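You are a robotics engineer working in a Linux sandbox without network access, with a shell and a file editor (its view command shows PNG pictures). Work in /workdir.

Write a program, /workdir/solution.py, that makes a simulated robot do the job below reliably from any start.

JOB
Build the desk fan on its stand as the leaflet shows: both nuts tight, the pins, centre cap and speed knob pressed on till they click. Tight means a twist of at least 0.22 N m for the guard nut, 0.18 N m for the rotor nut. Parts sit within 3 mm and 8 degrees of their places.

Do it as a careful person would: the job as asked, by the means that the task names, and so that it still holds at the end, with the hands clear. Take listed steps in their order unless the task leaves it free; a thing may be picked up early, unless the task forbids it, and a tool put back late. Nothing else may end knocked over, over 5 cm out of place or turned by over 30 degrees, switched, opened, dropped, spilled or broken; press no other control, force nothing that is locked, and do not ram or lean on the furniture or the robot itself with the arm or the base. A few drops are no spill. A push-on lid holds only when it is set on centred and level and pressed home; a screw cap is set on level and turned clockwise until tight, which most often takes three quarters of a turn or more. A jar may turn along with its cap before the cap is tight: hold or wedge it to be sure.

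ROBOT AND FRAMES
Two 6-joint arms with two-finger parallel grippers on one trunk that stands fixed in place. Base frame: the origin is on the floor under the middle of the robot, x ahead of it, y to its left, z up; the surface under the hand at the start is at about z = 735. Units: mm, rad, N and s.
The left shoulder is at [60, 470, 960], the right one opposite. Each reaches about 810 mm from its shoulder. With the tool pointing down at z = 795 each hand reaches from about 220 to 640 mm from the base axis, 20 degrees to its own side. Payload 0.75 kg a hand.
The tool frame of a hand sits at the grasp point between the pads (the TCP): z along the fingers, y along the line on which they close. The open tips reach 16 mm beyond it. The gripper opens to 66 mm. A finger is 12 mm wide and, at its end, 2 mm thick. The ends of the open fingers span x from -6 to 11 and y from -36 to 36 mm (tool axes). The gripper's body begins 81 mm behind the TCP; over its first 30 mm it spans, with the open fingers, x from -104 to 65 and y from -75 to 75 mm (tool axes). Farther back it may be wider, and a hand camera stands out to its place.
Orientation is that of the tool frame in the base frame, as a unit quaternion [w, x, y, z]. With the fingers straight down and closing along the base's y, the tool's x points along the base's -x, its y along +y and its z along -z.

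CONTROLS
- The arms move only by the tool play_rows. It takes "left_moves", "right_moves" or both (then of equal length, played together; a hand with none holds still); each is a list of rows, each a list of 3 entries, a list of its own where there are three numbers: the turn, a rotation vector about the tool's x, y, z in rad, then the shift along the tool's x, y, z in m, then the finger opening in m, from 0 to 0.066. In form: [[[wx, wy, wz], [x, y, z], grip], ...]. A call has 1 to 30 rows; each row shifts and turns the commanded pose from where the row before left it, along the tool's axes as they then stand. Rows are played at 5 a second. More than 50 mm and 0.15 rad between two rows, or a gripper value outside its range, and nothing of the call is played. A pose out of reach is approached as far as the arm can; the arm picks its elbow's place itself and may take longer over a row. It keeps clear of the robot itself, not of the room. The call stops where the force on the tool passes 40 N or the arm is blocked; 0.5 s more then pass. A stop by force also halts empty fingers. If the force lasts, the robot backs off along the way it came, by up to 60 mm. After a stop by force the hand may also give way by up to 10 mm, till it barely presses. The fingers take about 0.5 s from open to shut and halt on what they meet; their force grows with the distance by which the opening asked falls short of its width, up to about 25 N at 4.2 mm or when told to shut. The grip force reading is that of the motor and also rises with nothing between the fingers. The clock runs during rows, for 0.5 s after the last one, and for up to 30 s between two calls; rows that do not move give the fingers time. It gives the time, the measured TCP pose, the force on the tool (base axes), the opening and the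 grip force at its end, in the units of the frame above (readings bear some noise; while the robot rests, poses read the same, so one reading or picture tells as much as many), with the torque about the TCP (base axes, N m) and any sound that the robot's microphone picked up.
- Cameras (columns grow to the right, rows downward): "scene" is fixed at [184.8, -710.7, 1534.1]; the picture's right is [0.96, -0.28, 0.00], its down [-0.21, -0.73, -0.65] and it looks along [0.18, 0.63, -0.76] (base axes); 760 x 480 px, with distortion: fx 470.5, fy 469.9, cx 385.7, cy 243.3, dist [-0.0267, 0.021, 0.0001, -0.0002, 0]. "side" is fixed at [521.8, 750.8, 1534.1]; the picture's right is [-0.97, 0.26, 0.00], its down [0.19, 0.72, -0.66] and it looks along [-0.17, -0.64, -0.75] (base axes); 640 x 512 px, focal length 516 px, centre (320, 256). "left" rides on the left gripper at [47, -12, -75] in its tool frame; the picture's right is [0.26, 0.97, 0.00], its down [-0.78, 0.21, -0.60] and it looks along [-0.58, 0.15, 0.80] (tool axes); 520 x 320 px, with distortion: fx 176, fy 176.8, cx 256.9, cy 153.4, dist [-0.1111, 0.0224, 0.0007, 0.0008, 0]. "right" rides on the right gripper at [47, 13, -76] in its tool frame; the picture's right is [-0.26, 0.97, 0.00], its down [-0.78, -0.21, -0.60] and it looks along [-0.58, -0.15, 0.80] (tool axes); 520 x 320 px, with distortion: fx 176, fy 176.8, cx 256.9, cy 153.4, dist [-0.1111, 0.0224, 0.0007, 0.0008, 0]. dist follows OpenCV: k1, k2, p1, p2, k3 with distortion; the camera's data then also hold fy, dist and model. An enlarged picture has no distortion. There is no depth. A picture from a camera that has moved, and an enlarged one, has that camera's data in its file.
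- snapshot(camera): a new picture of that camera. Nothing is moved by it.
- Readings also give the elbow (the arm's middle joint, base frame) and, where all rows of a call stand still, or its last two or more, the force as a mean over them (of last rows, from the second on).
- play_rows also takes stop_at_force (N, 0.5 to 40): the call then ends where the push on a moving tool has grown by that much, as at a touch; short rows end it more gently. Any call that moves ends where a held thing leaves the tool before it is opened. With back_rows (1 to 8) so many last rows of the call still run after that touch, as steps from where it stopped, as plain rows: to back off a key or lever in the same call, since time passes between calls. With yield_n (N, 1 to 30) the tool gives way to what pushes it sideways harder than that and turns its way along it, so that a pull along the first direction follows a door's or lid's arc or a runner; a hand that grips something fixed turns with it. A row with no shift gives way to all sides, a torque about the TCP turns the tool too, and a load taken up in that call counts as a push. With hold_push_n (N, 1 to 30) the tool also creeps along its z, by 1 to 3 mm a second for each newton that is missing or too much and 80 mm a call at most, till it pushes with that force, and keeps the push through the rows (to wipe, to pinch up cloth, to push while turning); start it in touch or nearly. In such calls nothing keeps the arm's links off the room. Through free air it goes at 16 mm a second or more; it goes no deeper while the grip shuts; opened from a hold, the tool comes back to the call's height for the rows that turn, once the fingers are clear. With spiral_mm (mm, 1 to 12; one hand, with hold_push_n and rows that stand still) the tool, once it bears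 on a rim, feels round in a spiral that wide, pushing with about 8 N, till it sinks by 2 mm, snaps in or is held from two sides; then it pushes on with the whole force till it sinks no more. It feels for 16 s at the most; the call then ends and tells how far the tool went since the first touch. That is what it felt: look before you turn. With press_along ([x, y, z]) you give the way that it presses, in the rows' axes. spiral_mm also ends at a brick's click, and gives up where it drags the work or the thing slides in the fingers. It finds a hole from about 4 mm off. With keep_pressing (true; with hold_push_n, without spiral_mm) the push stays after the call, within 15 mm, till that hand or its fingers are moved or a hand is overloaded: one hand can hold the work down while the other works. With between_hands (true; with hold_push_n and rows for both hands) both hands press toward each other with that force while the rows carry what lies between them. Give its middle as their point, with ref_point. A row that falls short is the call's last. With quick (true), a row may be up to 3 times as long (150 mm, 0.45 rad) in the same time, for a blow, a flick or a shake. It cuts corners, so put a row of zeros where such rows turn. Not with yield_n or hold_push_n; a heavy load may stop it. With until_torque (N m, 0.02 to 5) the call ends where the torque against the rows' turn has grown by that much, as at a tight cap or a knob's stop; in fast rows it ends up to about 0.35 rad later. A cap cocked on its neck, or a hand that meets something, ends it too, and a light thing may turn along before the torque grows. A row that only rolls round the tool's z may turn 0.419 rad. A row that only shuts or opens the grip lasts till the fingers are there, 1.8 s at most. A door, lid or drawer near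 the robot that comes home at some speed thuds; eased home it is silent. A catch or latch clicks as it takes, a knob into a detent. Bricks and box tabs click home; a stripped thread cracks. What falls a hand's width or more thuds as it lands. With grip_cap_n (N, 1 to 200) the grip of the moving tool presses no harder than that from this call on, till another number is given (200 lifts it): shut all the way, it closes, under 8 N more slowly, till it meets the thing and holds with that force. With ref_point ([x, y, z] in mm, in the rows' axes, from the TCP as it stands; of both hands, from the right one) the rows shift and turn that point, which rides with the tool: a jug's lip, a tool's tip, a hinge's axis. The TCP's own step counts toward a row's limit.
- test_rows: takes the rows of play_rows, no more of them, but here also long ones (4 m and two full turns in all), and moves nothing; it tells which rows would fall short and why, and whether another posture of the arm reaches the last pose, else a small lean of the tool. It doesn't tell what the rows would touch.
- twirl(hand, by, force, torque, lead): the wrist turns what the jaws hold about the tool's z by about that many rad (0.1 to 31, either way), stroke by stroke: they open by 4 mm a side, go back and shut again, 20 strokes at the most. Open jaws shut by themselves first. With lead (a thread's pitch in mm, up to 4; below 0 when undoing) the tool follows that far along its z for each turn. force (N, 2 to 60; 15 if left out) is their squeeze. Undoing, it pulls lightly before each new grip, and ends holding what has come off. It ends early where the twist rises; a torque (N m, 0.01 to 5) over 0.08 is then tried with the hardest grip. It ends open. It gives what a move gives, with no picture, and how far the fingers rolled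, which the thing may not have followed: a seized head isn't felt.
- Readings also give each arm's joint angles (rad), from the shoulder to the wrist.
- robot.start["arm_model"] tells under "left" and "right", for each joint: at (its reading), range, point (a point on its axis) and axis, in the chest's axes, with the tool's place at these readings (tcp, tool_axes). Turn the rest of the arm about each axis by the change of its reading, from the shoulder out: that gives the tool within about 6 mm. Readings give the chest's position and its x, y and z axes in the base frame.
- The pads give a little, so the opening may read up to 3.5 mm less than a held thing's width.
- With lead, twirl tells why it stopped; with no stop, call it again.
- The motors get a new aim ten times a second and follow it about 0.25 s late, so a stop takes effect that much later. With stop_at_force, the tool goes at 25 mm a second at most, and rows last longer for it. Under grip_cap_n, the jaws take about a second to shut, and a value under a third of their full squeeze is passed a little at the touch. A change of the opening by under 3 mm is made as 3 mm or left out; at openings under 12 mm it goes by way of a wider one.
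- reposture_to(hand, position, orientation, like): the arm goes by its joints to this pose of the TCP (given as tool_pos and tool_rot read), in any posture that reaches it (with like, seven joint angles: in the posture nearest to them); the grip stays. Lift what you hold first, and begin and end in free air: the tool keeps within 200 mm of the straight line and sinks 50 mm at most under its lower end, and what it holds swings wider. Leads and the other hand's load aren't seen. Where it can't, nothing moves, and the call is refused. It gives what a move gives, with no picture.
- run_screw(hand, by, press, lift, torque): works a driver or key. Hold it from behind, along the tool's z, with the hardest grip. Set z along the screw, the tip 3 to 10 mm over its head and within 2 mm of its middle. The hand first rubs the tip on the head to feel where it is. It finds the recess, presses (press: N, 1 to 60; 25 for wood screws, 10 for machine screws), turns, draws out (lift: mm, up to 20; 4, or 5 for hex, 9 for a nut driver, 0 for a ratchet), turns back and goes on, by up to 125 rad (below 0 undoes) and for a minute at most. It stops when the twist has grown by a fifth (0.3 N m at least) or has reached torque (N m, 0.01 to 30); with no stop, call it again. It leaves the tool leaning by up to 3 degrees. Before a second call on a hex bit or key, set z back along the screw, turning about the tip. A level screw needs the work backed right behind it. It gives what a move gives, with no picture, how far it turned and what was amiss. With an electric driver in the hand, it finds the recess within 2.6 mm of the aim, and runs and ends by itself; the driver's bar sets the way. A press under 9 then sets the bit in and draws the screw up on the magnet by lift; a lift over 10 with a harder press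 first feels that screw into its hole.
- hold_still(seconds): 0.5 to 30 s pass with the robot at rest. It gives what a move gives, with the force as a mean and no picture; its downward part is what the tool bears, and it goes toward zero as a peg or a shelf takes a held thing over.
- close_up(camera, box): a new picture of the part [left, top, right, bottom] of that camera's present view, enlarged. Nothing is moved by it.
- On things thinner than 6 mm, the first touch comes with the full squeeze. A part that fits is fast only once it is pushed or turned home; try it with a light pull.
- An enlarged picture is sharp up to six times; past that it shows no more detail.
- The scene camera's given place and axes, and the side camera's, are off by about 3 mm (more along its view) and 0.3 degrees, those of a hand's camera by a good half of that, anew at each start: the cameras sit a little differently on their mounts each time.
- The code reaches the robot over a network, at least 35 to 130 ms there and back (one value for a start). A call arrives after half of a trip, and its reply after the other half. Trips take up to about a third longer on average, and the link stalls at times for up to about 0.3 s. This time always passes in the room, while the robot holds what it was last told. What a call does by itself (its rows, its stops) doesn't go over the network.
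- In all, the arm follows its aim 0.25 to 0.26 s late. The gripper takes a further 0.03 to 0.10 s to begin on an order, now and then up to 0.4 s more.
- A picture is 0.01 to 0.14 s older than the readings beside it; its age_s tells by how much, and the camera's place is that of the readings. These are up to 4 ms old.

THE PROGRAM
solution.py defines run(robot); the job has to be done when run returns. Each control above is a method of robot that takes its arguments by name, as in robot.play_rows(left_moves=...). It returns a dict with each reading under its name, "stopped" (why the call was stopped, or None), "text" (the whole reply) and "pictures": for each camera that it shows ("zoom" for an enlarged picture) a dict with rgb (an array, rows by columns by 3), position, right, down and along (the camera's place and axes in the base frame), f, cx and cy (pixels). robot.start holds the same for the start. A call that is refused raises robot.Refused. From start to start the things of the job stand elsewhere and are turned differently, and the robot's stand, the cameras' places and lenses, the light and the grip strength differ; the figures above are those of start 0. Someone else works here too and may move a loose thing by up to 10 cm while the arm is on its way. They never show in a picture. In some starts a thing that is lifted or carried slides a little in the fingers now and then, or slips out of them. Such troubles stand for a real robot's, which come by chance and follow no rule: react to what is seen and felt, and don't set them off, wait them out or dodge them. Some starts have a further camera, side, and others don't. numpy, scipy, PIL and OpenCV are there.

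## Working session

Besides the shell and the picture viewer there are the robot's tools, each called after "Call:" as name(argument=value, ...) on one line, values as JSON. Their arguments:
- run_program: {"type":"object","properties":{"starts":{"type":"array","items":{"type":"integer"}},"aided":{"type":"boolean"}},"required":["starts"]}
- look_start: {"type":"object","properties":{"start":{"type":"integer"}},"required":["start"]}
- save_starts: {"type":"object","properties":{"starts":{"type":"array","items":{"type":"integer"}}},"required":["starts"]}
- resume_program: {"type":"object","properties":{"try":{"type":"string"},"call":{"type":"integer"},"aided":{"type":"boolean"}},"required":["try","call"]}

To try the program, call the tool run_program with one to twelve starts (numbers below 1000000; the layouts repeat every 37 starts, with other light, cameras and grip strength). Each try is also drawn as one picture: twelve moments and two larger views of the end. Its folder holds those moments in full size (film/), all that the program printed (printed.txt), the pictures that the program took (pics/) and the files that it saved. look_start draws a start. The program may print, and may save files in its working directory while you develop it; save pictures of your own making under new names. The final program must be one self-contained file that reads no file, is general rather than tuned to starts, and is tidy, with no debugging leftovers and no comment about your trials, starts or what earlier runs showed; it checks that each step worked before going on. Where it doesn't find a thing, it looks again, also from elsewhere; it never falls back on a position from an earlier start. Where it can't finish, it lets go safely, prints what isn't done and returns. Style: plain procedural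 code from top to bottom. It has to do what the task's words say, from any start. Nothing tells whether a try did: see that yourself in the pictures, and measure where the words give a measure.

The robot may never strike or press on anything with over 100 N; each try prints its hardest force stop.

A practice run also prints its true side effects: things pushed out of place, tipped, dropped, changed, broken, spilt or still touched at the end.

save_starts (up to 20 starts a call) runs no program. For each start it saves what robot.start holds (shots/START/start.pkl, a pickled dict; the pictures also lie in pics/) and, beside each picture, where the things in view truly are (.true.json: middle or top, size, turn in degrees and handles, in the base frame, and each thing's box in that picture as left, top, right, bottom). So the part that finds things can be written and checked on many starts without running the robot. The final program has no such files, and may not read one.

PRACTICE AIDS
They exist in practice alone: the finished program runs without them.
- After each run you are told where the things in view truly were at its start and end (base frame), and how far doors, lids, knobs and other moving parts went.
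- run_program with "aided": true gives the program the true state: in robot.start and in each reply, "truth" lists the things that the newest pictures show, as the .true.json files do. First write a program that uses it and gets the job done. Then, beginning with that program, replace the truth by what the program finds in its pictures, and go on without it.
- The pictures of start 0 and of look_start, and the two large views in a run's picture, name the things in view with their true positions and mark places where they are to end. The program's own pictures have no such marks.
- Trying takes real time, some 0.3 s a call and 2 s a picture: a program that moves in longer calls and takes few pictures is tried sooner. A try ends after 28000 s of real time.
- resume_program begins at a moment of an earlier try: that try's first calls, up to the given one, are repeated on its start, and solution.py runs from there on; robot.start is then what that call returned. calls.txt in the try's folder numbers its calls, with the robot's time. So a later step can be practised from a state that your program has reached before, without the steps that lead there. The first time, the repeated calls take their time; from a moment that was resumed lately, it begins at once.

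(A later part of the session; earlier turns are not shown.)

Call:
run_program(starts=[35,72,109,66,103,234,235,236,239,69,70,71], aided=true)

```text
start 35: the program ran to its end; ended at 1730 s after 1844 calls; force stops 0; side effects: none; picture: runs/054_start35/film.png
truly, at the start (base frame, mm): fan stand middle [479.0, 20.0, 818.0], turned -99.0 degrees; rear guard middle [587.0, 224.0, 757.0], turned -99.0 degrees; brass spacer middle [454.0, 255.0, 740.0], turned -39.0 degrees; rotor hub middle [291.0, 126.0, 744.0], turned -85.0 degrees; fan blade middle [307.0, -128.0, 748.0], turned 147.0 degrees; fan blade middle [392.0, -134.0, 748.0], turned -87.0 degrees; fan blade middle [311.0, -9.0, 748.0], turned 47.0 degrees; fan blade middle [384.0, -276.0, 748.0], turned -85.0 degrees; hub cover middle [354.0, 474.0, 742.0], turned 102.0 degrees; front guard middle [559.0, -218.0, 768.0], turned 134.0 degrees; guard nut middle [383.0, 193.0, 741.0], turned -165.0 degrees; rotor nut middle [491.0, 419.0, 745.0], turned 6.0 degrees; guard pin middle [426.0, -444.0, 742.0], turned -132.0 degrees; guard pin middle [315.0, -270.0, 742.0], turned -127.0 degrees; guard pin middle [309.0, -321.0, 742.0], turned -89.0 degrees; guard pin middle [491.0, -383.0, 742.0], turned -31.0 degrees
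truly, at the end (base frame, mm): fan stand middle [335.0, 235.0, 818.0], turned 157.0 degrees; rear guard middle [321.0, 203.0, 852.0], turned -113.0 degrees; brass spacer middle [321.0, 203.0, 851.0], turned -51.0 degrees; rotor hub middle [321.0, 203.0, 865.0], turned -118.0 degrees; fan blade middle [297.0, 164.0, 873.0], turned -116.0 degrees; fan blade middle [347.0, 241.0, 873.0], turned 62.0 degrees; fan blade middle [283.0, 228.0, 873.0], turned 153.0 degrees; fan blade middle [360.0, 178.0, 873.0], turned -27.0 degrees; hub cover middle [322.0, 203.0, 881.0], turned 38.0 degrees; front guard middle [322.0, 203.0, 904.0], turned 157.0 degrees; guard nut middle [321.0, 203.0, 839.0], turned -167.0 degrees; rotor nut middle [321.0, 203.0, 899.0], turned -50.0 degrees; guard pin middle [358.0, 110.0, 880.0], turned -81.0 degrees; guard pin middle [284.0, 296.0, 880.0], turned 63.0 degrees; guard pin middle [228.0, 166.0, 880.0], turned -116.0 degrees; guard pin middle [414.0, 240.0, 880.0], turned 14.0 degrees
The fan is built.

start 72: the program ran to its end; ended at 1594 s after 1683 calls; force stops 0; side effects: none; picture: runs/054_start72/film.png
truly, at the start (base frame, mm): fan stand middle [479.0, 20.0, 818.0], turned -99.0 degrees; rear guard middle [587.0, 224.0, 757.0], turned -99.0 degrees; brass spacer middle [454.0, 255.0, 740.0], turned -39.0 degrees; rotor hub middle [291.0, 126.0, 744.0], turned -85.0 degrees; fan blade middle [307.0, -128.0, 748.0], turned 147.0 degrees; fan blade middle [392.0, -134.0, 748.0], turned -87.0 degrees; fan blade middle [311.0, -9.0, 748.0], turned 47.0 degrees; fan blade middle [384.0, -276.0, 748.0], turned -85.0 degrees; hub cover middle [354.0, 474.0, 742.0], turned 102.0 degrees; front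 guard middle [559.0, -218.0, 768.0], turned 134.0 degrees; guard nut middle [383.0, 193.0, 741.0], turned -165.0 degrees; rotor nut middle [491.0, 419.0, 745.0], turned 6.0 degrees; guard pin middle [426.0, -444.0, 742.0], turned -132.0 degrees; guard pin middle [315.0, -270.0, 742.0], turned -127.0 degrees; guard pin middle [309.0, -321.0, 742.0], turned -89.0 degrees; guard pin middle [491.0, -383.0, 742.0], turned -31.0 degrees
truly, at the end (base frame, mm): fan stand middle [360.0, 113.0, 818.0], turned -105.0 degrees; rear guard middle [395.0, 104.0, 852.0], turned -105.0 degrees; brass spacer middle [394.0, 104.0, 851.0], turned 36.0 degrees; rotor hub middle [394.0, 104.0, 865.0], turned -109.0 degrees; fan blade middle [375.0, 62.0, 873.0], turned -108.0 degrees; fan blade middle [414.0, 145.0, 873.0], turned 70.0 degrees; fan blade middle [352.0, 123.0, 873.0], turned 161.0 degrees; fan blade middle [435.0, 83.0, 873.0], turned -21.0 degrees; hub cover middle [394.0, 104.0, 881.0], turned 49.0 degrees; front guard middle [395.0, 105.0, 904.0], turned -105.0 degrees; guard nut middle [394.0, 104.0, 839.0], turned -157.0 degrees; rotor nut middle [394.0, 104.0, 899.0], turned -51.0 degrees; guard pin middle [482.0, 154.0, 880.0], turned 81.0 degrees; guard pin middle [445.0, 18.0, 880.0], turned -70.0 degrees; guard pin middle [345.0, 191.0, 880.0], turned 106.0 degrees; guard pin middle [308.0, 54.0, 881.0], turned -141.0 degrees
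The fan is built.

start 109: the program ran to its end; ended at 1296 s after 1236 calls; force stops 0; side effects: none; picture: runs/054_start109/film.png
truly, at the start (base frame, mm): fan stand middle [479.0, 20.0, 818.0], turned -99.0 degrees; rear guard middle [587.0, 224.0, 757.0], turned -99.0 degrees; brass spacer middle [454.0, 255.0, 740.0], turned -39.0 degrees; rotor hub middle [291.0, 126.0, 744.0], turned -85.0 degrees; fan blade middle [307.0, -128.0, 748.0], turned 147.0 degrees; fan blade middle [392.0, -134.0, 748.0], turned -87.0 degrees; fan blade middle [311.0, -9.0, 748.0], turned 47.0 degrees; fan blade middle [384.0, -276.0, 748.0], turned -85.0 degrees; hub cover middle [354.0, 474.0, 742.0], turned 102.0 degrees; front guard middle [559.0, -218.0, 768.0], turned 134.0 degrees; guard nut middle [383.0, 193.0, 741.0], turned -165.0 degrees; rotor nut middle [491.0, 419.0, 745.0], turned 6.0 degrees; guard pin middle [426.0, -444.0, 742.0], turned -132.0 degrees; guard pin middle [315.0, -270.0, 742.0], turned -127.0 degrees; guard pin middle [309.0, -321.0, 742.0], turned -89.0 degrees; guard pin middle [491.0, -383.0, 742.0], turned -31.0 degrees
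truly, at the end (base frame, mm): fan stand middle [378.0, 120.0, 818.0], turned 159.0 degrees; rear guard middle [365.0, 87.0, 852.0], turned -111.0 degrees; brass spacer middle [366.0, 87.0, 851.0], turned -88.0 degrees; rotor hub middle [366.0, 87.0, 865.0], turned -117.0 degrees; fan blade middle [405.0, 64.0, 873.0], turned -25.0 degrees; fan blade middle [342.0, 48.0, 873.0], turned -115.0 degrees; fan blade middle [391.0, 126.0, 873.0], turned 63.0 degrees; fan blade middle [326.0, 111.0, 873.0], turned 155.0 degrees; hub cover middle [366.0, 86.0, 881.0], turned 36.0 degrees; front guard middle [474.0, -55.0, 775.0], turned -169.0 degrees; guard nut middle [366.0, 87.0, 839.0], turned -166.0 degrees; rotor nut middle [366.0, 87.0, 899.0], turned -60.0 degrees; guard pin middle [426.0, -444.0, 742.0], turned -132.0 degrees; guard pin middle [315.0, -270.0, 742.0], turned -127.0 degrees; guard pin middle [309.0, -321.0, 742.0], turned -89.0 degrees; guard pin middle [491.0, -383.0, 742.0], turned -31.0 degrees
Stopped because the front guard is not where it was. Not done: front guard, pin 1, pin 2, pin 3, pin 4, cap.

start 66: the program ran to its end; ended at 1518 s after 1600 calls; force stops 0; side effects: none; picture: runs/054_start66/film.png
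truly, at the start (base frame, mm): fan stand middle [512.0, -34.0, 818.0], turned 84.0 degrees; rear guard middle [575.0, 318.0, 757.0], turned 104.0 degrees; brass spacer middle [348.0, 73.0, 740.0], turned -172.0 degrees; rotor hub middle [338.0, 300.0, 744.0], turned -171.0 degrees; fan blade middle [312.0, 4.0, 748.0], turned -13.0 degrees; fan blade middle [502.0, 154.0, 748.0], turned 152.0 degrees; fan blade middle [336.0, -100.0, 748.0], turned -175.0 degrees; fan blade middle [427.0, -173.0, 748.0], turned -138.0 degrees; hub cover middle [389.0, 179.0, 742.0], turned -34.0 degrees; front guard middle [635.0, -313.0, 768.0], turned 161.0 degrees; guard nut middle [328.0, 389.0, 741.0], turned 166.0 degrees; rotor nut middle [413.0, 327.0, 745.0], turned 6.0 degrees; guard pin middle [319.0, -198.0, 742.0], turned -123.0 degrees; guard pin middle [321.0, -242.0, 742.0], turned -164.0 degrees; guard pin middle [483.0, -316.0, 742.0], turned 39.0 degrees; guard pin middle [284.0, -293.0, 742.0], turned 164.0 degrees
truly, at the end (base frame, mm): fan stand middle [358.0, 27.0, 818.0], turned 99.0 degrees; rear guard middle [323.0, 22.0, 852.0], turned 100.0 degrees; brass spacer middle [324.0, 21.0, 851.0], turned 124.0 degrees; rotor hub middle [324.0, 21.0, 865.0], turned -175.0 degrees; fan blade middle [369.0, 22.0, 873.0], turned 7.0 degrees; fan blade middle [323.0, 67.0, 873.0], turned 97.0 degrees; fan blade middle [324.0, -25.0, 873.0], turned -83.0 degrees; fan blade middle [278.0, 22.0, 873.0], turned -175.0 degrees; hub cover middle [323.0, 22.0, 881.0], turned 53.0 degrees; front guard middle [323.0, 22.0, 904.0], turned -170.0 degrees; guard nut middle [324.0, 21.0, 839.0], turned 115.0 degrees; rotor nut middle [324.0, 21.0, 899.0], turned -43.0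 degrees; guard pin middle [380.0, 104.0, 880.0], turned 52.0 degrees; guard pin middle [241.0, 79.0, 880.0], turned -163.0 degrees; guard pin middle [405.0, -36.0, 880.0], turned -44.0 degrees; guard pin middle [265.0, -60.0, 880.0], turned -147.0 degrees
The fan is built.

start 103: the program ran to its end; ended at 1682 s after 1627 calls; force stops 0; side effects: none; picture: runs/054_start103/film.png
truly, at the start (base frame, mm): fan stand middle [512.0, -35.0, 818.0], turned 84.0 degrees; rear guard middle [575.0, 318.0, 757.0], turned 104.0 degrees; brass spacer middle [348.0, 73.0, 740.0], turned -172.0 degrees; rotor hub middle [338.0, 300.0, 744.0], turned -171.0 degrees; fan blade middle [312.0, 4.0, 748.0], turned -13.0 degrees; fan blade middle [502.0, 154.0, 748.0], turned 152.0 degrees; fan blade middle [336.0, -100.0, 748.0], turned -175.0 degrees; fan blade middle [427.0, -173.0, 748.0], turned -138.0 degrees; hub cover middle [389.0, 179.0, 742.0], turned -34.0 degrees; front guard middle [635.0, -313.0, 768.0], turned 161.0 degrees; guard nut middle [328.0, 389.0, 741.0], turned 166.0 degrees; rotor nut middle [413.0, 327.0, 745.0], turned 6.0 degrees; guard pin middle [319.0, -198.0, 742.0], turned -123.0 degrees; guard pin middle [321.0, -242.0, 742.0], turned -164.0 degrees; guard pin middle [483.0, -316.0, 742.0], turned 39.0 degrees; guard pin middle [284.0, -293.0, 742.0], turned 164.0 degrees
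truly, at the end (base frame, mm): fan stand middle [360.0, 33.0, 818.0], turned 103.0 degrees; rear guard middle [325.0, 25.0, 852.0], turned 104.0 degrees; brass spacer middle [325.0, 26.0, 851.0], turned 166.0 degrees; rotor hub middle [326.0, 26.0, 865.0], turned -171.0 degrees; fan blade middle [328.0, -20.0, 873.0], turned -81.0 degrees; fan blade middle [323.0, 71.0, 873.0], turned 99.0 degrees; fan blade middle [372.0, 28.0, 873.0], turned 9.0 degrees; fan blade middle [280.0, 24.0, 873.0], turned -171.0 degrees; hub cover middle [326.0, 25.0, 881.0], turned -26.0 degrees; front guard middle [326.0, 25.0, 904.0], turned -166.0 degrees; guard nut middle [326.0, 26.0, 839.0], turned 125.0 degrees; rotor nut middle [326.0, 26.0, 899.0], turned -55.0 degrees; guard pin middle [240.0, 77.0, 880.0], turned -140.0 degrees; guard pin middle [377.0, 111.0, 880.0], turned 41.0 degrees; guard pin middle [274.0, -60.0, 880.0], turned -91.0 degrees; guard pin middle [411.0, -26.0, 880.0], turned -33.0 degrees
The fan is built.

start 234: the program ran to its end; ended at 1595 s after 1491 calls; force stops 0; side effects: none; picture: runs/054_start234/film.png
truly, at the start (base frame, mm): fan stand middle [526.0, -4.0, 818.0], turned 73.0 degrees; rear guard middle [510.0, 221.0, 757.0], turned -80.0 degrees; brass spacer middle [336.0, 166.0, 740.0], turned -140.0 degrees; rotor hub middle [319.0, 459.0, 744.0], turned -73.0 degrees; fan blade middle [565.0, -392.0, 748.0], turned -7.0 degrees; fan blade middle [289.0, -304.0, 748.0], turned 7.0 degrees; fan blade middle [287.0, 6.0, 748.0], turned 154.0 degrees; fan blade middle [301.0, -77.0, 748.0], turned -166.0 degrees; hub cover middle [254.0, 317.0, 742.0], turned -73.0 degrees; front guard middle [523.0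, -217.0, 768.0], turned -87.0 degrees; guard nut middle [327.0, 109.0, 741.0], turned -86.0 degrees; rotor nut middle [235.0, 136.0, 745.0], turned -85.0 degrees; guard pin middle [376.0, -297.0, 742.0], turned -139.0 degrees; guard pin middle [429.0, -414.0, 742.0], turned -45.0 degrees; guard pin middle [367.0, -134.0, 742.0], turned 153.0 degrees; guard pin middle [223.0, -370.0, 742.0], turned 37.0 degrees
truly, at the end (base frame, mm): fan stand middle [317.0, -58.0, 818.0], turned 115.0 degrees; rear guard middle [284.0, -73.0, 852.0], turned -65.0 degrees; brass spacer middle [285.0, -73.0, 851.0], turned 139.0 degrees; rotor hub middle [285.0, -73.0, 865.0], turned 111.0 degrees; fan blade middle [272.0, -29.0, 873.0], turned 113.0 degrees; fan blade middle [298.0, -117.0, 873.0], turned -67.0 degrees; fan blade middle [329.0, -60.0, 873.0], turned 22.0 degrees; fan blade middle [240.0, -84.0, 873.0], turned -161.0 degrees; hub cover middle [285.0, -73.0, 881.0], turned 5.0 degrees; front guard middle [285.0, -74.0, 904.0], turned -65.0 degrees; guard nut middle [285.0, -73.0, 839.0], turned -148.0 degrees; rotor nut middle [285.0, -73.0, 899.0], turned -20.0 degrees; guard pin middle [250.0, -167.0, 880.0], turned -78.0 degrees; guard pin middle [190.0, -38.0, 880.0], turned -174.0 degrees; guard pin middle [319.0, 21.0, 880.0], turned 68.0 degrees; guard pin middle [378.0, -107.0, 880.0], turned -17.0 degrees
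The fan is built.

start 235: the program ran to its end; ended at 1493 s after 1408 calls; force stops 0; side effects: none; picture: runs/054_start235/film.png
truly, at the start (base frame, mm): fan stand middle [358.0, 96.0, 818.0], turned 87.0 degrees; rear guard middle [538.0, 321.0, 757.0], turned -102.0 degrees; brass spacer middle [498.0, -29.0, 740.0], turned -122.0 degrees; rotor hub middle [345.0, 282.0, 744.0], turned -91.0 degrees; fan blade middle [342.0, -193.0, 748.0], turned 2.0 degrees; fan blade middle [626.0, 114.0, 748.0], turned -40.0 degrees; fan blade middle [623.0, 27.0, 748.0], turned -11.0 degrees; fan blade middle [535.0, 103.0, 748.0], turned 125.0 degrees; hub cover middle [499.0, 492.0, 742.0], turned 29.0 degrees; front guard middle [528.0, -160.0, 768.0], turned -93.0 degrees; guard nut middle [362.0, 497.0, 741.0], turned -154.0 degrees; rotor nut middle [281.0, 585.0, 745.0], turned 39.0 degrees; guard pin middle [338.0, -75.0, 742.0], turned -160.0 degrees; guard pin middle [281.0, -96.0, 742.0], turned 105.0 degrees; guard pin middle [400.0, -19.0, 742.0], turned 93.0 degrees; guard pin middle [558.0, -335.0, 742.0], turned 126.0 degrees
truly, at the end (base frame, mm): fan stand middle [346.0, 104.0, 818.0], turned 81.0 degrees; rear guard middle [312.0, 109.0, 852.0], turned 172.0 degrees; brass spacer middle [312.0, 109.0, 851.0], turned -93.0 degrees; rotor hub middle [312.0, 110.0, 865.0], turned 169.0 degrees; fan blade middle [300.0, 66.0, 873.0], turned -99.0 degrees; fan blade middle [356.0, 97.0, 873.0], turned -10.0 degrees; fan blade middle [326.0, 154.0, 873.0], turned 77.0 degrees; fan blade middle [268.0, 123.0, 873.0], turned 169.0 degrees; hub cover middle [313.0, 110.0, 881.0], turned -39.0 degrees; front guard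 middle [311.0, 109.0, 904.0], turned -98.0 degrees; guard nut middle [312.0, 110.0, 839.0], turned 140.0 degrees; rotor nut middle [312.0, 110.0, 899.0], turned -55.0 degrees; guard pin middle [372.0, 29.0, 881.0], turned -52.0 degrees; guard pin middle [392.0, 169.0, 880.0], turned 50.0 degrees; guard pin middle [252.0, 189.0, 881.0], turned 122.0 degrees; guard pin middle [232.0, 49.0, 880.0], turned -159.0 degrees
The fan is built.

start 236: the program ran to its end; ended at 1789 s after 1705 calls; force stops 0; side effects: none; picture: runs/054_start236/film.png
truly, at the start (base frame, mm): fan stand middle [435.0, -72.0, 818.0], turned -169.0 degrees; rear guard middle [526.0, 201.0, 757.0], turned -90.0 degrees; brass spacer middle [346.0, 127.0, 740.0], turned -104.0 degrees; rotor hub middle [294.0, -119.0, 744.0], turned 173.0 degrees; fan blade middle [303.0, -264.0, 748.0], turned -90.0 degrees; fan blade middle [579.0, -115.0, 748.0], turned -3.0 degrees; fan blade middle [249.0, -371.0, 748.0], turned 118.0 degrees; fan blade middle [578.0, -432.0, 748.0], turned -33.0 degrees; hub cover middle [448.0, 376.0, 742.0], turned 18.0 degrees; front guard middle [485.0, -290.0, 768.0], turned -90.0 degrees; guard nut middle [297.0, 56.0, 741.0], turned -83.0 degrees; rotor nut middle [304.0, 116.0, 745.0], turned -3.0 degrees; guard pin middle [430.0, -465.0, 742.0], turned 138.0 degrees; guard pin middle [234.0, -230.0, 742.0], turned 158.0 degrees; guard pin middle [230.0, -143.0, 742.0], turned -105.0 degrees; guard pin middle [329.0, -380.0, 742.0], turned 49.0 degrees
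truly, at the end (base frame, mm): fan stand middle [389.0, -101.0, 818.0], turned -170.0 degrees; rear guard middle [395.0, -136.0, 852.0], turned -80.0 degrees; brass spacer middle [396.0, -135.0, 851.0], turned -52.0 degrees; rotor hub middle [395.0, -135.0, 865.0], turned -174.0 degrees; fan blade middle [349.0, -136.0, 873.0], turned -174.0 degrees; fan blade middle [395.0, -181.0, 873.0], turned -84.0 degrees; fan blade middle [441.0, -135.0, 873.0], turned 6.0 degrees; fan blade middle [395.0, -89.0, 873.0], turned 96.0 degrees; hub cover middle [395.0, -135.0, 881.0], turned 29.0 degrees; front guard middle [396.0, -136.0, 904.0], turned 10.0 degrees; guard nut middle [395.0, -135.0, 839.0], turned -110.0 degrees; rotor nut middle [395.0, -135.0, 899.0], turned -45.0 degrees; guard pin middle [477.0, -193.0, 880.0], turned -67.0 degrees; guard pin middle [453.0, -54.0, 881.0], turned 98.0 degrees; guard pin middle [338.0, -218.0, 880.0], turned -120.0 degrees; guard pin middle [313.0, -78.0, 880.0], turned 141.0 degrees
The fan is built.

start 239: the program ran to its end; ended at 1691 s after 1719 calls; force stops 1, the hardest at 40 N; side effects: none; picture: runs/054_start239/film.png
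truly, at the start (base frame, mm): fan stand middle [443.0, 54.0, 818.0], turned 12.0 degrees; rear guard middle [550.0, 307.0, 757.0], turned -160.0 degrees; brass spacer middle [578.0, 1.0, 740.0], turned -30.0 degrees; rotor hub middle [290.0, 406.0, 744.0], turned -130.0 degrees; fan blade middle [299.0, 125.0, 748.0], turned 15.0 degrees; fan blade middle [271.0, -80.0, 748.0], turned 171.0 degrees; fan blade middle [280.0, 12.0, 748.0], turned 154.0 degrees; fan blade middle [278.0, -256.0, 748.0], turned 142.0 degrees; hub cover middle [384.0, 364.0, 742.0], turned -76.0 degrees; front guard middle [529.0, -203.0, 768.0], turned -149.0 degrees; guard nut middle [381.0, 230.0, 741.0], turned -102.0 degrees; rotor nut middle [432.0, 545.0, 745.0], turned 143.0 degrees; guard pin middle [532.0, -358.0, 742.0], turned -42.0 degrees; guard pin middle [293.0, -169.0, 742.0], turned -131.0 degrees; guard pin middle [226.0, -331.0, 742.0], turned 124.0 degrees; guard pin middle [230.0, -393.0, 742.0], turned 116.0 degrees
truly, at the end (base frame, mm): fan stand middle [355.0, 15.0, 818.0], turned 1.0 degrees; rear guard middle [354.0, 50.0, 852.0], turned -177.0 degrees; brass spacer middle [355.0, 50.0, 851.0], turned 55.0 degrees; rotor hub middle [354.0, 50.0, 865.0], turned 87.0 degrees; fan blade middle [400.0, 44.0, 873.0], turned -1.0 degrees; fan blade middle [309.0, 56.0, 873.0], turned 179.0 degrees; fan blade middle [362.0, 95.0, 873.0], turned 85.0 degrees; fan blade middle [348.0, 5.0, 873.0], turned -91.0 degrees; hub cover middle [355.0, 50.0, 881.0], turned -132.0 degrees; front guard middle [354.0, 50.0, 904.0], turned -87.0 degrees; guard nut middle [354.0, 50.0, 839.0], turned 146.0 degrees; rotor nut middle [354.0, 50.0, 899.0], turned 52.0 degrees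; guard pin middle [280.0, 118.0, 880.0], turned -166.0 degrees; guard pin middle [287.0, -24.0, 880.0], turned -43.0 degrees; guard pin middle [422.0, 124.0, 880.0], turned 22.0 degrees; guard pin middle [428.0, -17.0, 880.0], turned -67.0 degrees
The fan is built.

start 69: the program did not end by itself; ended at 1399 s after 1288 calls; force stops 0; side effects: none; picture: runs/054_start69/film.png
truly, at the start (base frame, mm): fan stand middle [521.0, 107.0, 818.0], turned 2.0 degrees; rear guard middle [436.0, 327.0, 757.0], turned 174.0 degrees; brass spacer middle [288.0, 380.0, 740.0], turned 108.0 degrees; rotor hub middle [459.0, 514.0, 744.0], turned -96.0 degrees; fan blade middle [358.0, 174.0, 748.0], turned 51.0 degrees; fan blade middle [279.0, -116.0, 748.0], turned -88.0 degrees; fan blade middle [348.0, -4.0, 748.0], turned 176.0 degrees; fan blade middle [240.0, 136.0, 748.0], turned 165.0 degrees; hub cover middle [266.0, 442.0, 742.0], turned -94.0 degrees; front guard middle [509.0, -119.0, 768.0], turned 93.0 degrees; guard nut middle [230.0, 545.0, 741.0], turned -3.0 degrees; rotor nut middle [238.0, 257.0, 745.0], turned -32.0 degrees; guard pin middle [248.0, -260.0, 742.0], turned 132.0 degrees; guard pin middle [289.0, -222.0, 742.0], turned -5.0 degrees; guard pin middle [244.0, 70.0, 742.0], turned 169.0 degrees; guard pin middle [491.0, -262.0, 742.0], turned 23.0 degrees
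truly, at the end (base frame, mm): fan stand middle [358.0, 137.0, 818.0], turned -108.0 degrees; rear guard middle [391.0, 127.0, 852.0], turned 162.0 degrees; brass spacer middle [392.0, 126.0, 851.0], turned -13.0 degrees; rotor hub middle [392.0, 126.0, 865.0], turned -112.0 degrees; fan blade middle [432.0, 104.0, 873.0], turned -23.0 degrees; fan blade middle [351.0, 147.0, 873.0], turned 159.0 degrees; fan blade middle [370.0, 86.0, 873.0], turned -113.0 degrees; fan blade middle [413.0, 167.0, 873.0], turned 69.0 degrees; hub cover middle [391.0, 126.0, 881.0], turned -147.0 degrees; front guard middle [392.0, 127.0, 904.0], turned 71.0 degrees; guard nut middle [392.0, 126.0, 839.0], turned 73.0 degrees; rotor nut middle [392.0, 126.0, 899.0], turned 70.0 degrees; guard pin middle [248.0, -260.0, 742.0], turned 132.0 degrees; guard pin middle [289.0, -222.0, 742.0], turned -5.0 degrees; guard pin middle [353.0, -66.0, 741.0], turned 20.0 degrees; guard pin middle [437.0, 38.0, 881.0], turned -62.0 degrees

start 70: the program ran to its end; ended at 1706 s after 1594 calls; force stops 0; side effects: none; picture: runs/054_start70/film.png
truly, at the start (base frame, mm): fan stand middle [563.0, -73.0, 818.0], turned 101.0 degrees; rear guard middle [590.0, 148.0, 757.0], turned 179.0 degrees; brass spacer middle [318.0, -83.0, 740.0], turned 117.0 degrees; rotor hub middle [285.0, 248.0, 744.0], turned 33.0 degrees; fan blade middle [305.0, -161.0, 748.0], turned -45.0 degrees; fan blade middle [393.0, -188.0, 748.0], turned -81.0 degrees; fan blade middle [305.0, -289.0, 748.0], turned -108.0 degrees; fan blade middle [425.0, -325.0, 748.0], turned -120.0 degrees; hub cover middle [433.0, 93.0, 742.0], turned -39.0 degrees; front guard middle [572.0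, -276.0, 768.0], turned -87.0 degrees; guard nut middle [402.0, -20.0, 741.0], turned -117.0 degrees; rotor nut middle [298.0, 27.0, 745.0], turned -45.0 degrees; guard pin middle [572.0, -410.0, 742.0], turned -25.0 degrees; guard pin middle [274.0, -362.0, 742.0], turned 69.0 degrees; guard pin middle [328.0, -392.0, 742.0], turned -163.0 degrees; guard pin middle [365.0, -477.0, 742.0], turned 139.0 degrees
truly, at the end (base frame, mm): fan stand middle [374.0, -94.0, 818.0], turned -170.0 degrees; rear guard middle [381.0, -128.0, 852.0], turned 101.0 degrees; brass spacer middle [380.0, -128.0, 851.0], turned 153.0 degrees; rotor hub middle [380.0, -128.0, 865.0], turned 96.0 degrees; fan blade middle [334.0, -127.0, 873.0], turned -175.0 degrees; fan blade middle [381.0, -174.0, 873.0], turned -83.0 degrees; fan blade middle [379.0, -82.0, 873.0], turned 97.0 degrees; fan blade middle [426.0, -127.0, 873.0], turned 7.0 degrees; hub cover middle [380.0, -127.0, 881.0], turned 6.0 degrees; front guard middle [380.0, -128.0, 904.0], turned -79.0 degrees; guard nut middle [380.0, -128.0, 839.0], turned -147.0 degrees; rotor nut middle [380.0, -128.0, 899.0], turned -110.0 degrees; guard pin middle [463.0, -185.0, 881.0], turned -46.0 degrees; guard pin middle [324.0, -211.0, 881.0], turned -69.0 degrees; guard pin middle [437.0, -46.0, 880.0], turned 79.0 degrees; guard pin middle [298.0, -72.0, 881.0], turned 115.0 degrees
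The fan is built.

start 71: the program ran to its end; ended at 1687 s after 1682 calls; force stops 0; side effects: none; picture: runs/054_start71/film.png
truly, at the start (base frame, mm): fan stand middle [521.0, 20.0, 818.0], turned 180.0 degrees; rear guard middle [493.0, 251.0, 757.0], turned -83.0 degrees; brass spacer middle [362.0, 267.0, 740.0], turned -2.0 degrees; rotor hub middle [484.0, 442.0, 744.0], turned -173.0 degrees; fan blade middle [481.0, -134.0, 748.0], turned -111.0 degrees; fan blade middle [407.0, -103.0, 748.0], turned 81.0 degrees; fan blade middle [351.0, -460.0, 748.0], turned -2.0 degrees; fan blade middle [337.0, 32.0, 748.0], turned -9.0 degrees; hub cover middle [269.0, 346.0, 742.0], turned -75.0 degrees; front guard middle [529.0, -311.0, 768.0], turned 59.0 degrees; guard nut middle [337.0, 176.0, 741.0], turned -42.0 degrees; rotor nut middle [249.0, 440.0, 745.0], turned -85.0 degrees; guard pin middle [308.0, -149.0, 742.0], turned -159.0 degrees; guard pin middle [240.0, -244.0, 742.0], turned 14.0 degrees; guard pin middle [348.0, -296.0, 742.0], turned -87.0 degrees; guard pin middle [275.0, -93.0, 742.0], turned -47.0 degrees
truly, at the end (base frame, mm): fan stand middle [318.0, -36.0, 818.0], turned 78.0 degrees; rear guard middle [284.0, -30.0, 852.0], turned -102.0 degrees; brass spacer middle [284.0, -29.0, 851.0], turned 24.0 degrees; rotor hub middle [284.0, -29.0, 865.0], turned 167.0 degrees; fan blade middle [240.0, -15.0, 873.0], turned 167.0 degrees; fan blade middle [298.0, 14.0, 873.0], turned 77.0 degrees; fan blade middle [327.0, -44.0, 873.0], turned -13.0 degrees; fan blade middle [269.0, -73.0, 873.0], turned -103.0 degrees; hub cover middle [284.0, -30.0, 881.0], turned -13.0 degrees; front guard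 middle [283.0, -31.0, 904.0], turned 78.0 degrees; guard nut middle [284.0, -29.0, 839.0], turned -83.0 degrees; rotor nut middle [284.0, -29.0, 899.0], turned -148.0 degrees; guard pin middle [338.0, -114.0, 880.0], turned -53.0 degrees; guard pin middle [229.0, 54.0, 880.0], turned -140.0 degrees; guard pin middle [200.0, -85.0, 880.0], turned -166.0 degrees; guard pin middle [367.0, 24.0, 880.0], turned 39.0 degrees
The fan is built.
```

```bash
cd /workdir; dev/TT 054; tail -30 runs/054_start69/log.txt | cut -c1-250; cat runs/054_start69/printed.txt; tail -5 runs/054_start69/calls.txt
```

```text
054_start109 [stand ] 111.3 c102 TROUBLE the blade 2 is not where it was
054_start109 [front guard] 1129.6 c1048 < play_rows stopped in row 18 (right hand): the held thing left the tool
054_start109 [front guard] 1129.6 c1048 TROUBLE the right arm was stopped: stopped in row 18 (right hand): the held thing left the tool
054_start109 [front guard] 1150.9 c1074 TROUBLE the front guard is not where it was
054_start109 [front guard] 1174.2 c1100 TROUBLE the front guard is not where it was
054_start109 [front guard] 1196.8 c1126 TROUBLE the front guard is not where it was
054_start109 [front guard] 1217.8 c1152 TROUBLE the front guard is not where it was
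054_start109 [front guard] 1240.9 c1178 TROUBLE the front guard is not where it was
054_start109 [front guard] 1263.2 c1204 TROUBLE the front guard is not where it was
054_start109 [front guard] 1284.2 c1230 TROUBLE the front guard is not where it was
054_start234 [blade 3] 805.9 c744 LOW -9.356140104302426
054_start235 [rotor nut] 882.0 c876 LOW -9.351614209158015
054_start239 [stand ] 59.2 c69 TROUBLE the blade 3 is not where it was
054_start239 [pin 3] 1385.9 c1449 < play_rows stopped in row 1 (right hand): F at 40 N 
054_start239 [pin 4] 1544.0 c1564 TROUBLE the pin 4 is not where it was
054_start35 [front guard] 1138.1 c1227 TROUBLE the front guard is not where it was
054_start35 [front guard] 1208.9 c1297 TROUBLE the left arm was stopped: stopped in row 5 (left hand): the held thing left the tool
054_start70 [hub ] 657.8 c565 TROUBLE the left hand is far from where it should be
054_start70 [hub ] 661.3 c567 LOW -23.216237548105255
054_start70 [cover ] 956.6 c919 TROUBLE the cover is not where it was
054_start72 [pin 2] 1308.8 c1380 LOW -11.601763988531502
1370.0 c1257 bear 4 [8.1 6.3 6. ] [ 0.12 -0.17 -5.83]
1370.0 c1258   see 556 right pin 1 m0.92 n61 s3  [ 0.2 -0.6  0. ] [-2.  -1.8 -0.3]
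1370.0 c1259   see 557 right stand m0.91 n187 s2  [ 0.4 -0.3  0.4] [ 0.2 -0.1  0. ]
1370.0 c1260   see 558 right front guard m0.77 n530 s3  [-0.1 -0.1 -0.5] [-0.1 -0.  -0. ]
1370.0 c1260 load pin 1 rel [ 70.94  69.13 151.28] [ 2.3 -2.3 44.1] [0.13 5.67 3.08]
1372.8 c1261 down pin 1 rel [ 70.1   70.18 151.05] [ 0.   0.2 43.9]
1374.4 c1262 bear 7 [ 0.4  1.6 12.1] [ 0.   -0.21 -3.21]
1379.5 c1266   see 559 scene stand m0.83 n331 s1  [ 0.9  0.8 -1.2] [-0.   0.   0.4]
1379.5 c1267   see 560 right stand m0.90 n49 s0  [ 0.1 -0.4 -0.1] [-0.  -0.  -0.1]
1379.5 c1268   see 561 scene front guard m0.85 n642 s0  [-0.3 -0.2  0.6] [0.  0.  0.1]
1379.5 c1269   see 562 right front guard m0.85 n644 s3  [-0.4  0.2 -0.5] [0.1 0.1 0.1]
1379.5 c1270   see 563 right pin 1 m0.86 n66 s2  [-1.5  1.  -0.8] [2.6 1.  2.6]
1379.5 c1271   see 564 scene pin 1 m0.65 n23 s0 BAD [ 0.2 -0.7  0.3] [-0.5 -0.1 -0.1]
1379.5 c1271 DONE pin 1 rel [ 69.95  68.74 147.55] [ 0.8  1.5 45. ] [1.18 2.   1.71] [True, False]
1379.5 c1271 PLAN approach right cost 0.49 27.999999999999993
1386.6 c1273   see 565 right stand m0.82 n90 s1  [0.  0.5 0.7] [0.  0.1 0.2]
1386.6 c1274   see 566 right front guard m0.81 n581 s1  [-0.2 -0.2  0.4] [ 0.1 -0.2 -0.1]
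1386.6 c1275   see 567 right pin 1 m0.81 n126 s5  [ 1.   0.2 -0.7] [-1.2 -2.5 -1.2]
1392.1 c1279 down [2.36 1.26 0.96]
1393.7 c1280   < play_rows None ['heard: snap']
1393.7 c1280 bear 7 [-3.5 -6.5 10.4] [ 0.09 -0.43 -0.42]
1396.9 c1283   see 568 scene stand m0.80 n314 s0  [ 0.4  0.4 -1.3] [-0.  -0.  -0.2]
1396.9 c1284   see 569 right stand m0.87 n86 s0  [ 0.1  0.  -0.2] [-0.   0.  -0.1]
1396.9 c1285   see 570 scene front guard m0.82 n669 s1  [0.1 0.1 0.2] [ 0.  -0.   0.2]
1396.9 c1286   see 571 right front guard m0.80 n580 s2  [-0.1 -0.2 -0.5] [ 0.2 -0.   0.1]
1396.9 c1287   see 572 right pin 1 m0.82 n62 s4  [ 0.6  0.2 -3.7] [-5.1  0.7  2. ]
1396.9 c1288   see 573 scene pin 1 m0.52 n9 s0 BAD [ 0.3  0.1 -0.4] [0.3 0.5 0.2]
1396.9 c1288 DONE pin 1 rel [ 70.29  69.6  144.56] [ 1.2 -3.9 45.3] [ 0.86 -1.    3.86] [True, False]
1396.9 c1288 CHECKPOINT pin 1 real 2508
1396.9 c1288 ===== pin 2
1284 1397.5 s close_up
1285 1397.8 s close_up
1286 1398.3 s close_up
1287 1398.9 s close_up
1288 1399.2 s close_up
```

```bash
cd /workdir; sed -n '/===== front guard/,$p' runs/054_start109/log.txt | cut -c1-220 | head -150
```

```text
1108.2 c1038 ===== front guard
1108.2 c1038 PLAN front guard right cost 1.19 True [367.  87. 870.] tilt [28. 28.]
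1117.8 c1041   see 515 right front guard m0.88 n562 s2  [-1.   0.7 -0.3] [-0.4  0.2  0. ]
1119.3 c1043   see 516 right front guard m0.84 n536 s0  [ 0.  -0.1 -0.2] [-0.2 -0.   0. ]
1122.4 c1045 grip front guard 42.0 [ 0.   -1.18  0.66]
1124.0 c1047   see 517 right front guard m0.86 n542 s0  [ 0.5  0.6 -0. ] [-0.2 -0.   0. ]
1129.6 c1048   < play_rows stopped in row 18 (right hand): the held thing left the tool; the commanded pose is now the measured one ['heard: thud']
1129.6 c1048 TROUBLE the right arm was stopped: stopped in row 18 (right hand): the held thing left the tool; the commanded pose is now the measured one
1139.6 c1055   see 518 scene stand m0.83 n343 s1  [-0.3  0.4 -2. ] [-0.1 -0.1 -0.1]
1139.6 c1056   see 519 scene rear guard m0.87 n730 s1  [ 0.2 -0.2  1.1] [-0.  -0.1  0.2]
1139.6 c1057   see 520 scene cap m0.96 n83 s0  [ 0.2 -0.3  0.9] [-0.1 -0.  -0. ]
1139.6 c1058   see 521 scene pin 1 m0.91 n44 s0  [-0.5 -0.9 -2.8] [-0.1 -0.8  0.1]
1139.6 c1059   see 522 scene pin 2 m0.90 n43 s0  [-1.6 -0.9 -6.1] [ 0.2 -1.   0.3]
1139.6 c1060   see 523 scene pin 3 m0.93 n43 s0  [-2.  -1.5 -7.3] [ 0.3 -0.1  0.3]
1139.6 c1061   see 524 scene pin 4 m0.94 n52 s0  [-0.  -0.1 -0.4] [-1.5  0.1 -0. ]
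1139.6 c1061 GONE ['front guard']
1139.6 c1071   seed front guard [474. -52. 751.] 0.85 631
1139.6 c1071 PLAN front guard right cost 1.14 True [367.  88. 870.] tilt [28. 28.]
1150.9 c1073   see 525 right front guard m0.53 n615 s12 BAD [ 3.3  3.9 -1.8] [ 0.6  0.6 -2.5]
1150.9 c1074 SEARCH front guard right old m0.41 n619 best m0.62 n539 [ 2.93 -0.31  4.56] lean 1
1150.9 c1074   see 526 right front guard m0.62 n539 s0  [ 2.9 -0.3  4.6] [  1.    1.5 -17. ]
1150.9 c1074 TROUBLE the front guard is not where it was
1162.7 c1081   see 527 scene stand m0.82 n342 s1  [-0.6  0.5 -2.7] [-0.1 -0.1 -0.1]
1162.7 c1082   see 528 scene rear guard m0.88 n730 s2  [ 0.2 -0.3  1.1] [-0.  -0.1  0.2]
1162.7 c1083   see 529 scene cap m0.94 n83 s0  [ 0.3 -0.6  1.5] [-0.1 -0.   0.4]
1162.7 c1084   see 530 scene pin 1 m0.89 n45 s0  [-0.8 -1.4 -4.3] [0.2 0.2 0.2]
1162.7 c1085   see 531 scene pin 2 m0.88 n43 s0  [-1.6 -0.9 -5.9] [ 0.3 -0.2  0.2]
1162.7 c1086   see 532 scene pin 3 m0.92 n42 s0  [-1.9 -1.4 -7. ] [-0.   0.6  0. ]
1162.7 c1087   see 533 scene pin 4 m0.98 n52 s0  [-0.1 -0.2 -0.6] [-0.9  0.2 -0. ]
1162.7 c1087 GONE ['front guard']
1162.7 c1097   seed front guard [474. -52. 751.] 0.89 633
1162.7 c1097 PLAN front guard right cost 1.16 True [367.  88. 870.] tilt [28. 28.]
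1174.2 c1099   see 534 right front guard m0.53 n554 s5 BAD [ 2.5  4.1 -1.2] [ 0.2  0.3 -0.7]
1174.2 c1100 SEARCH front guard right old m0.40 n556 best m0.71 n544 [0.82 2.59 3.46] lean 2
1174.2 c1100   see 535 right front guard m0.71 n544 s0  [0.8 2.6 3.5] [ 1.7  2.3 -0.7]
1174.2 c1100 TROUBLE the front guard is not where it was
1186.6 c1107   see 536 scene stand m0.82 n343 s1  [-0.5  0.3 -2.2] [-0.1 -0.1 -0.1]
1186.6 c1108   see 537 scene rear guard m0.87 n731 s1  [ 0.2 -0.2  1.1] [-0.  -0.1  0.2]
1186.6 c1109   see 538 scene cap m0.95 n83 s0  [ 0.2 -0.4  1.2] [-0.1 -0.1  0.4]
1186.6 c1110   see 539 scene pin 1 m0.93 n45 s0  [-0.6 -1.1 -3.6] [0.3 0.  0.1]
1186.6 c1111   see 540 scene pin 2 m0.90 n43 s0  [-1.5 -0.9 -5.4] [-0.6 -1.   0.1]
1186.6 c1112   see 541 scene pin 3 m0.90 n43 s0  [-1.9 -1.4 -6.8] [ 0.2 -0.1  0. ]
1186.6 c1113   see 542 scene pin 4 m0.98 n52 s0  [-0.1 -0.2 -0.6] [-0.1 -0.1  0. ]
1186.6 c1113 GONE ['front guard']
1186.6 c1123   seed front guard [474. -52. 751.] 0.92 631
1186.6 c1123 PLAN front guard right cost 1.31 True [367.  88. 870.] tilt [28. 28.]
1196.8 c1125   see 543 right front guard m0.55 n611 s11 BAD [4.7 0.1 0.4] [ 0.5  0.7 -2.9]
1196.8 c1126 SEARCH front guard right old m0.36 n612 best m0.56 n560 [7.64 3.16 2.26] lean 1
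1196.8 c1126   see 544 right front guard m0.56 n560 s0  [7.6 3.2 2.3] [ 1.4  0.5 43.4]
1196.8 c1126 TROUBLE the front guard is not where it was
1207.8 c1133   see 545 scene stand m0.82 n337 s1  [-0.5  0.4 -2.4] [-0.1 -0.1 -0.1]
1207.8 c1134   see 546 scene rear guard m0.87 n731 s1  [ 0.2 -0.2  1.1] [-0.  -0.1  0.2]
1207.8 c1135   see 547 scene cap m0.96 n83 s0  [ 0.3 -0.5  1.3] [-0.1 -0.1 -0.4]
1207.8 c1136   see 548 scene pin 1 m0.89 n45 s0  [-0.5 -0.9 -2.9] [ 0.1 -0.1  0.2]
1207.8 c1137   see 549 scene pin 2 m0.90 n43 s0  [-2.  -1.1 -7.2] [-0.2 -0.4  0.1]
1207.8 c1138   see 550 scene pin 3 m0.95 n42 s0  [-2.  -1.5 -7.2] [0.  0.3 0. ]
1207.8 c1139   see 551 scene pin 4 m0.94 n52 s0  [-0.  -0.1 -0.3] [-0.1 -0.1 -0. ]
1207.8 c1139 GONE ['front guard']
1207.8 c1149   seed front guard [474. -52. 751.] 0.85 631
1207.8 c1149 PLAN front guard right cost 1.44 True [367.  88. 870.] tilt [28. 28.]
1217.8 c1151   see 552 right front guard m0.54 n560 s5 BAD [ 2.4  3.8 -1.1] [ 0.4  0.  -1.1]
1217.8 c1152 SEARCH front guard right old m0.40 n557 best m0.56 n559 [ 3.2   5.45 -0.64] lean 0
1217.8 c1152   see 553 right front guard m0.56 n559 s0  [ 3.2  5.4 -0.6] [ 0.1  0.6 -3. ]
1217.8 c1152 TROUBLE the front guard is not where it was
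1228.9 c1159   see 554 scene stand m0.83 n344 s1  [-0.5  0.3 -2.2] [-0.1 -0.1 -0.1]
1228.9 c1160   see 555 scene rear guard m0.86 n732 s1  [ 0.2 -0.2  1.1] [-0.  -0.1  0.2]
1228.9 c1161   see 556 scene cap m0.96 n83 s0  [ 0.3 -0.5  1.4] [-0.1 -0.   0.1]
1228.9 c1162   see 557 scene pin 1 m0.87 n45 s0  [-0.7 -1.2 -4. ] [0.2 0.1 0.1]
1228.9 c1163   see 558 scene pin 2 m0.90 n43 s0  [-1.7 -1.  -6.2] [-0.1 -0.3  0.1]
1228.9 c1164   see 559 scene pin 3 m0.88 n43 s0  [-1.9 -1.4 -6.7] [ 0.2 -0.3  0. ]
1228.9 c1165   see 560 scene pin 4 m0.96 n52 s0  [-0.1 -0.3 -1.1] [-0.1 -0.1  0. ]
1228.9 c1165 GONE ['front guard']
1228.9 c1175   seed front guard [474. -52. 751.] 0.94 632
1228.9 c1175 PLAN front guard right cost 2.64 True [367.  88. 870.] tilt [28. 28.]
1240.9 c1177   see 561 right front guard m0.55 n613 s12 BAD [ 3.7  5.  -1.1] [ 0.3  0.8 -3.4]
1240.9 c1178 SEARCH front guard right old m0.42 n619 best m0.61 n620 [ 4.75  4.41 -0.62] lean 2
1240.9 c1178   see 562 right front guard m0.61 n620 s0  [ 4.7  4.4 -0.6] [ 0.8  1.9 -2.8]
1240.9 c1178 TROUBLE the front guard is not where it was
1252.6 c1185   see 563 scene stand m0.83 n344 s1  [-0.5  0.4 -2.2] [-0.1 -0.1 -0.1]
1252.6 c1186   see 564 scene rear guard m0.87 n731 s1  [ 0.2 -0.2  1.1] [-0.  -0.1  0.2]
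1252.6 c1187   see 565 scene cap m0.95 n83 s0  [ 0.3 -0.5  1.2] [-0.1 -0.   0.2]
1252.6 c1188   see 566 scene pin 1 m0.84 n44 s0  [-0.5 -0.9 -3. ] [-0.3 -0.5 -0.1]
1252.6 c1189   see 567 scene pin 2 m0.90 n43 s0  [-1.6 -0.9 -5.8] [ 0.1 -0.1  0. ]
1252.6 c1190   see 568 scene pin 3 m0.93 n43 s0  [-2.1 -1.6 -7.7] [ 0.1 -0.2 -0. ]
1252.6 c1191   see 569 scene pin 4 m0.96 n52 s0  [-0.1 -0.2 -0.7] [-0.  -0.1 -0.1]
1252.6 c1191 GONE ['front guard']
1252.6 c1201   seed front guard [474. -52. 751.] 0.9 632
1252.6 c1201 PLAN front guard right cost 2.66 True [367.  88. 870.] tilt [28. 28.]
1263.2 c1203   see 570 right front guard m0.56 n559 s9 BAD [ 3.2  3.6 -1.4] [ 0.5  0.5 -1. ]
1263.2 c1204 SEARCH front guard right old m0.35 n561 best m0.58 n554 [2.33 2.42 2.05] lean 1
1263.2 c1204   see 571 right front guard m0.58 n554 s0  [2.3 2.4 2. ] [ 0.8  1.5 -0.3]
1263.2 c1204 TROUBLE the front guard is not where it was
1274.3 c1211   see 572 scene stand m0.82 n341 s1  [-0.5  0.4 -2.3] [-0.1 -0.1 -0.1]
1274.3 c1212   see 573 scene rear guard m0.86 n732 s1  [ 0.2 -0.2  1.1] [-0.  -0.1  0.2]
1274.3 c1213   see 574 scene cap m0.95 n83 s0  [ 0.3 -0.5  1.3] [-0.1 -0.1 -0.1]
1274.3 c1214   see 575 scene pin 1 m0.87 n45 s0  [-0.6 -1.1 -3.5] [-0.1 -0.3 -0. ]
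1274.3 c1215   see 576 scene pin 2 m0.90 n43 s0  [-1.6 -0.9 -6. ] [-0.8 -1.1 -0.1]
1274.3 c1216   see 577 scene pin 3 m0.90 n43 s0  [-2.  -1.5 -7.2] [ 0.1 -0.4  0. ]
1274.3 c1217   see 578 scene pin 4 m0.96 n52 s0  [-0.1 -0.2 -0.7] [-0.6  0.2 -0.1]
1274.3 c1217 GONE ['front guard']
1274.3 c1227   seed front guard [474. -52. 751.] 0.93 634
1274.3 c1227 PLAN front guard right cost 2.81 True [367.  88. 870.] tilt [28. 28.]
1284.2 c1229   see 579 right front guard m0.52 n604 s9 BAD [5.  0.1 2. ] [ 0.2  0.4 -2.2]
1284.2 c1230 SEARCH front guard right old m0.41 n611 best m0.60 n553 [5.45 2.16 0.88] lean 1
1284.2 c1230   see 580 right front guard m0.60 n553 s0  [5.5 2.2 0.9] [ 1.4  0.3 43. ]
1284.2 c1230 TROUBLE the front guard is not where it was
1295.8 c1236 end; real 2301
```

```bash
cd /workdir; RUN=054 dev/V 109 2 700 517 525 535 562; free -m; dmesg 2>/dev/null | tail -5
```

```text
               total        used        free      shared  buff/cache   available
Mem:            3984         469        3420          13         402        3514
Swap:              0           0           0
```

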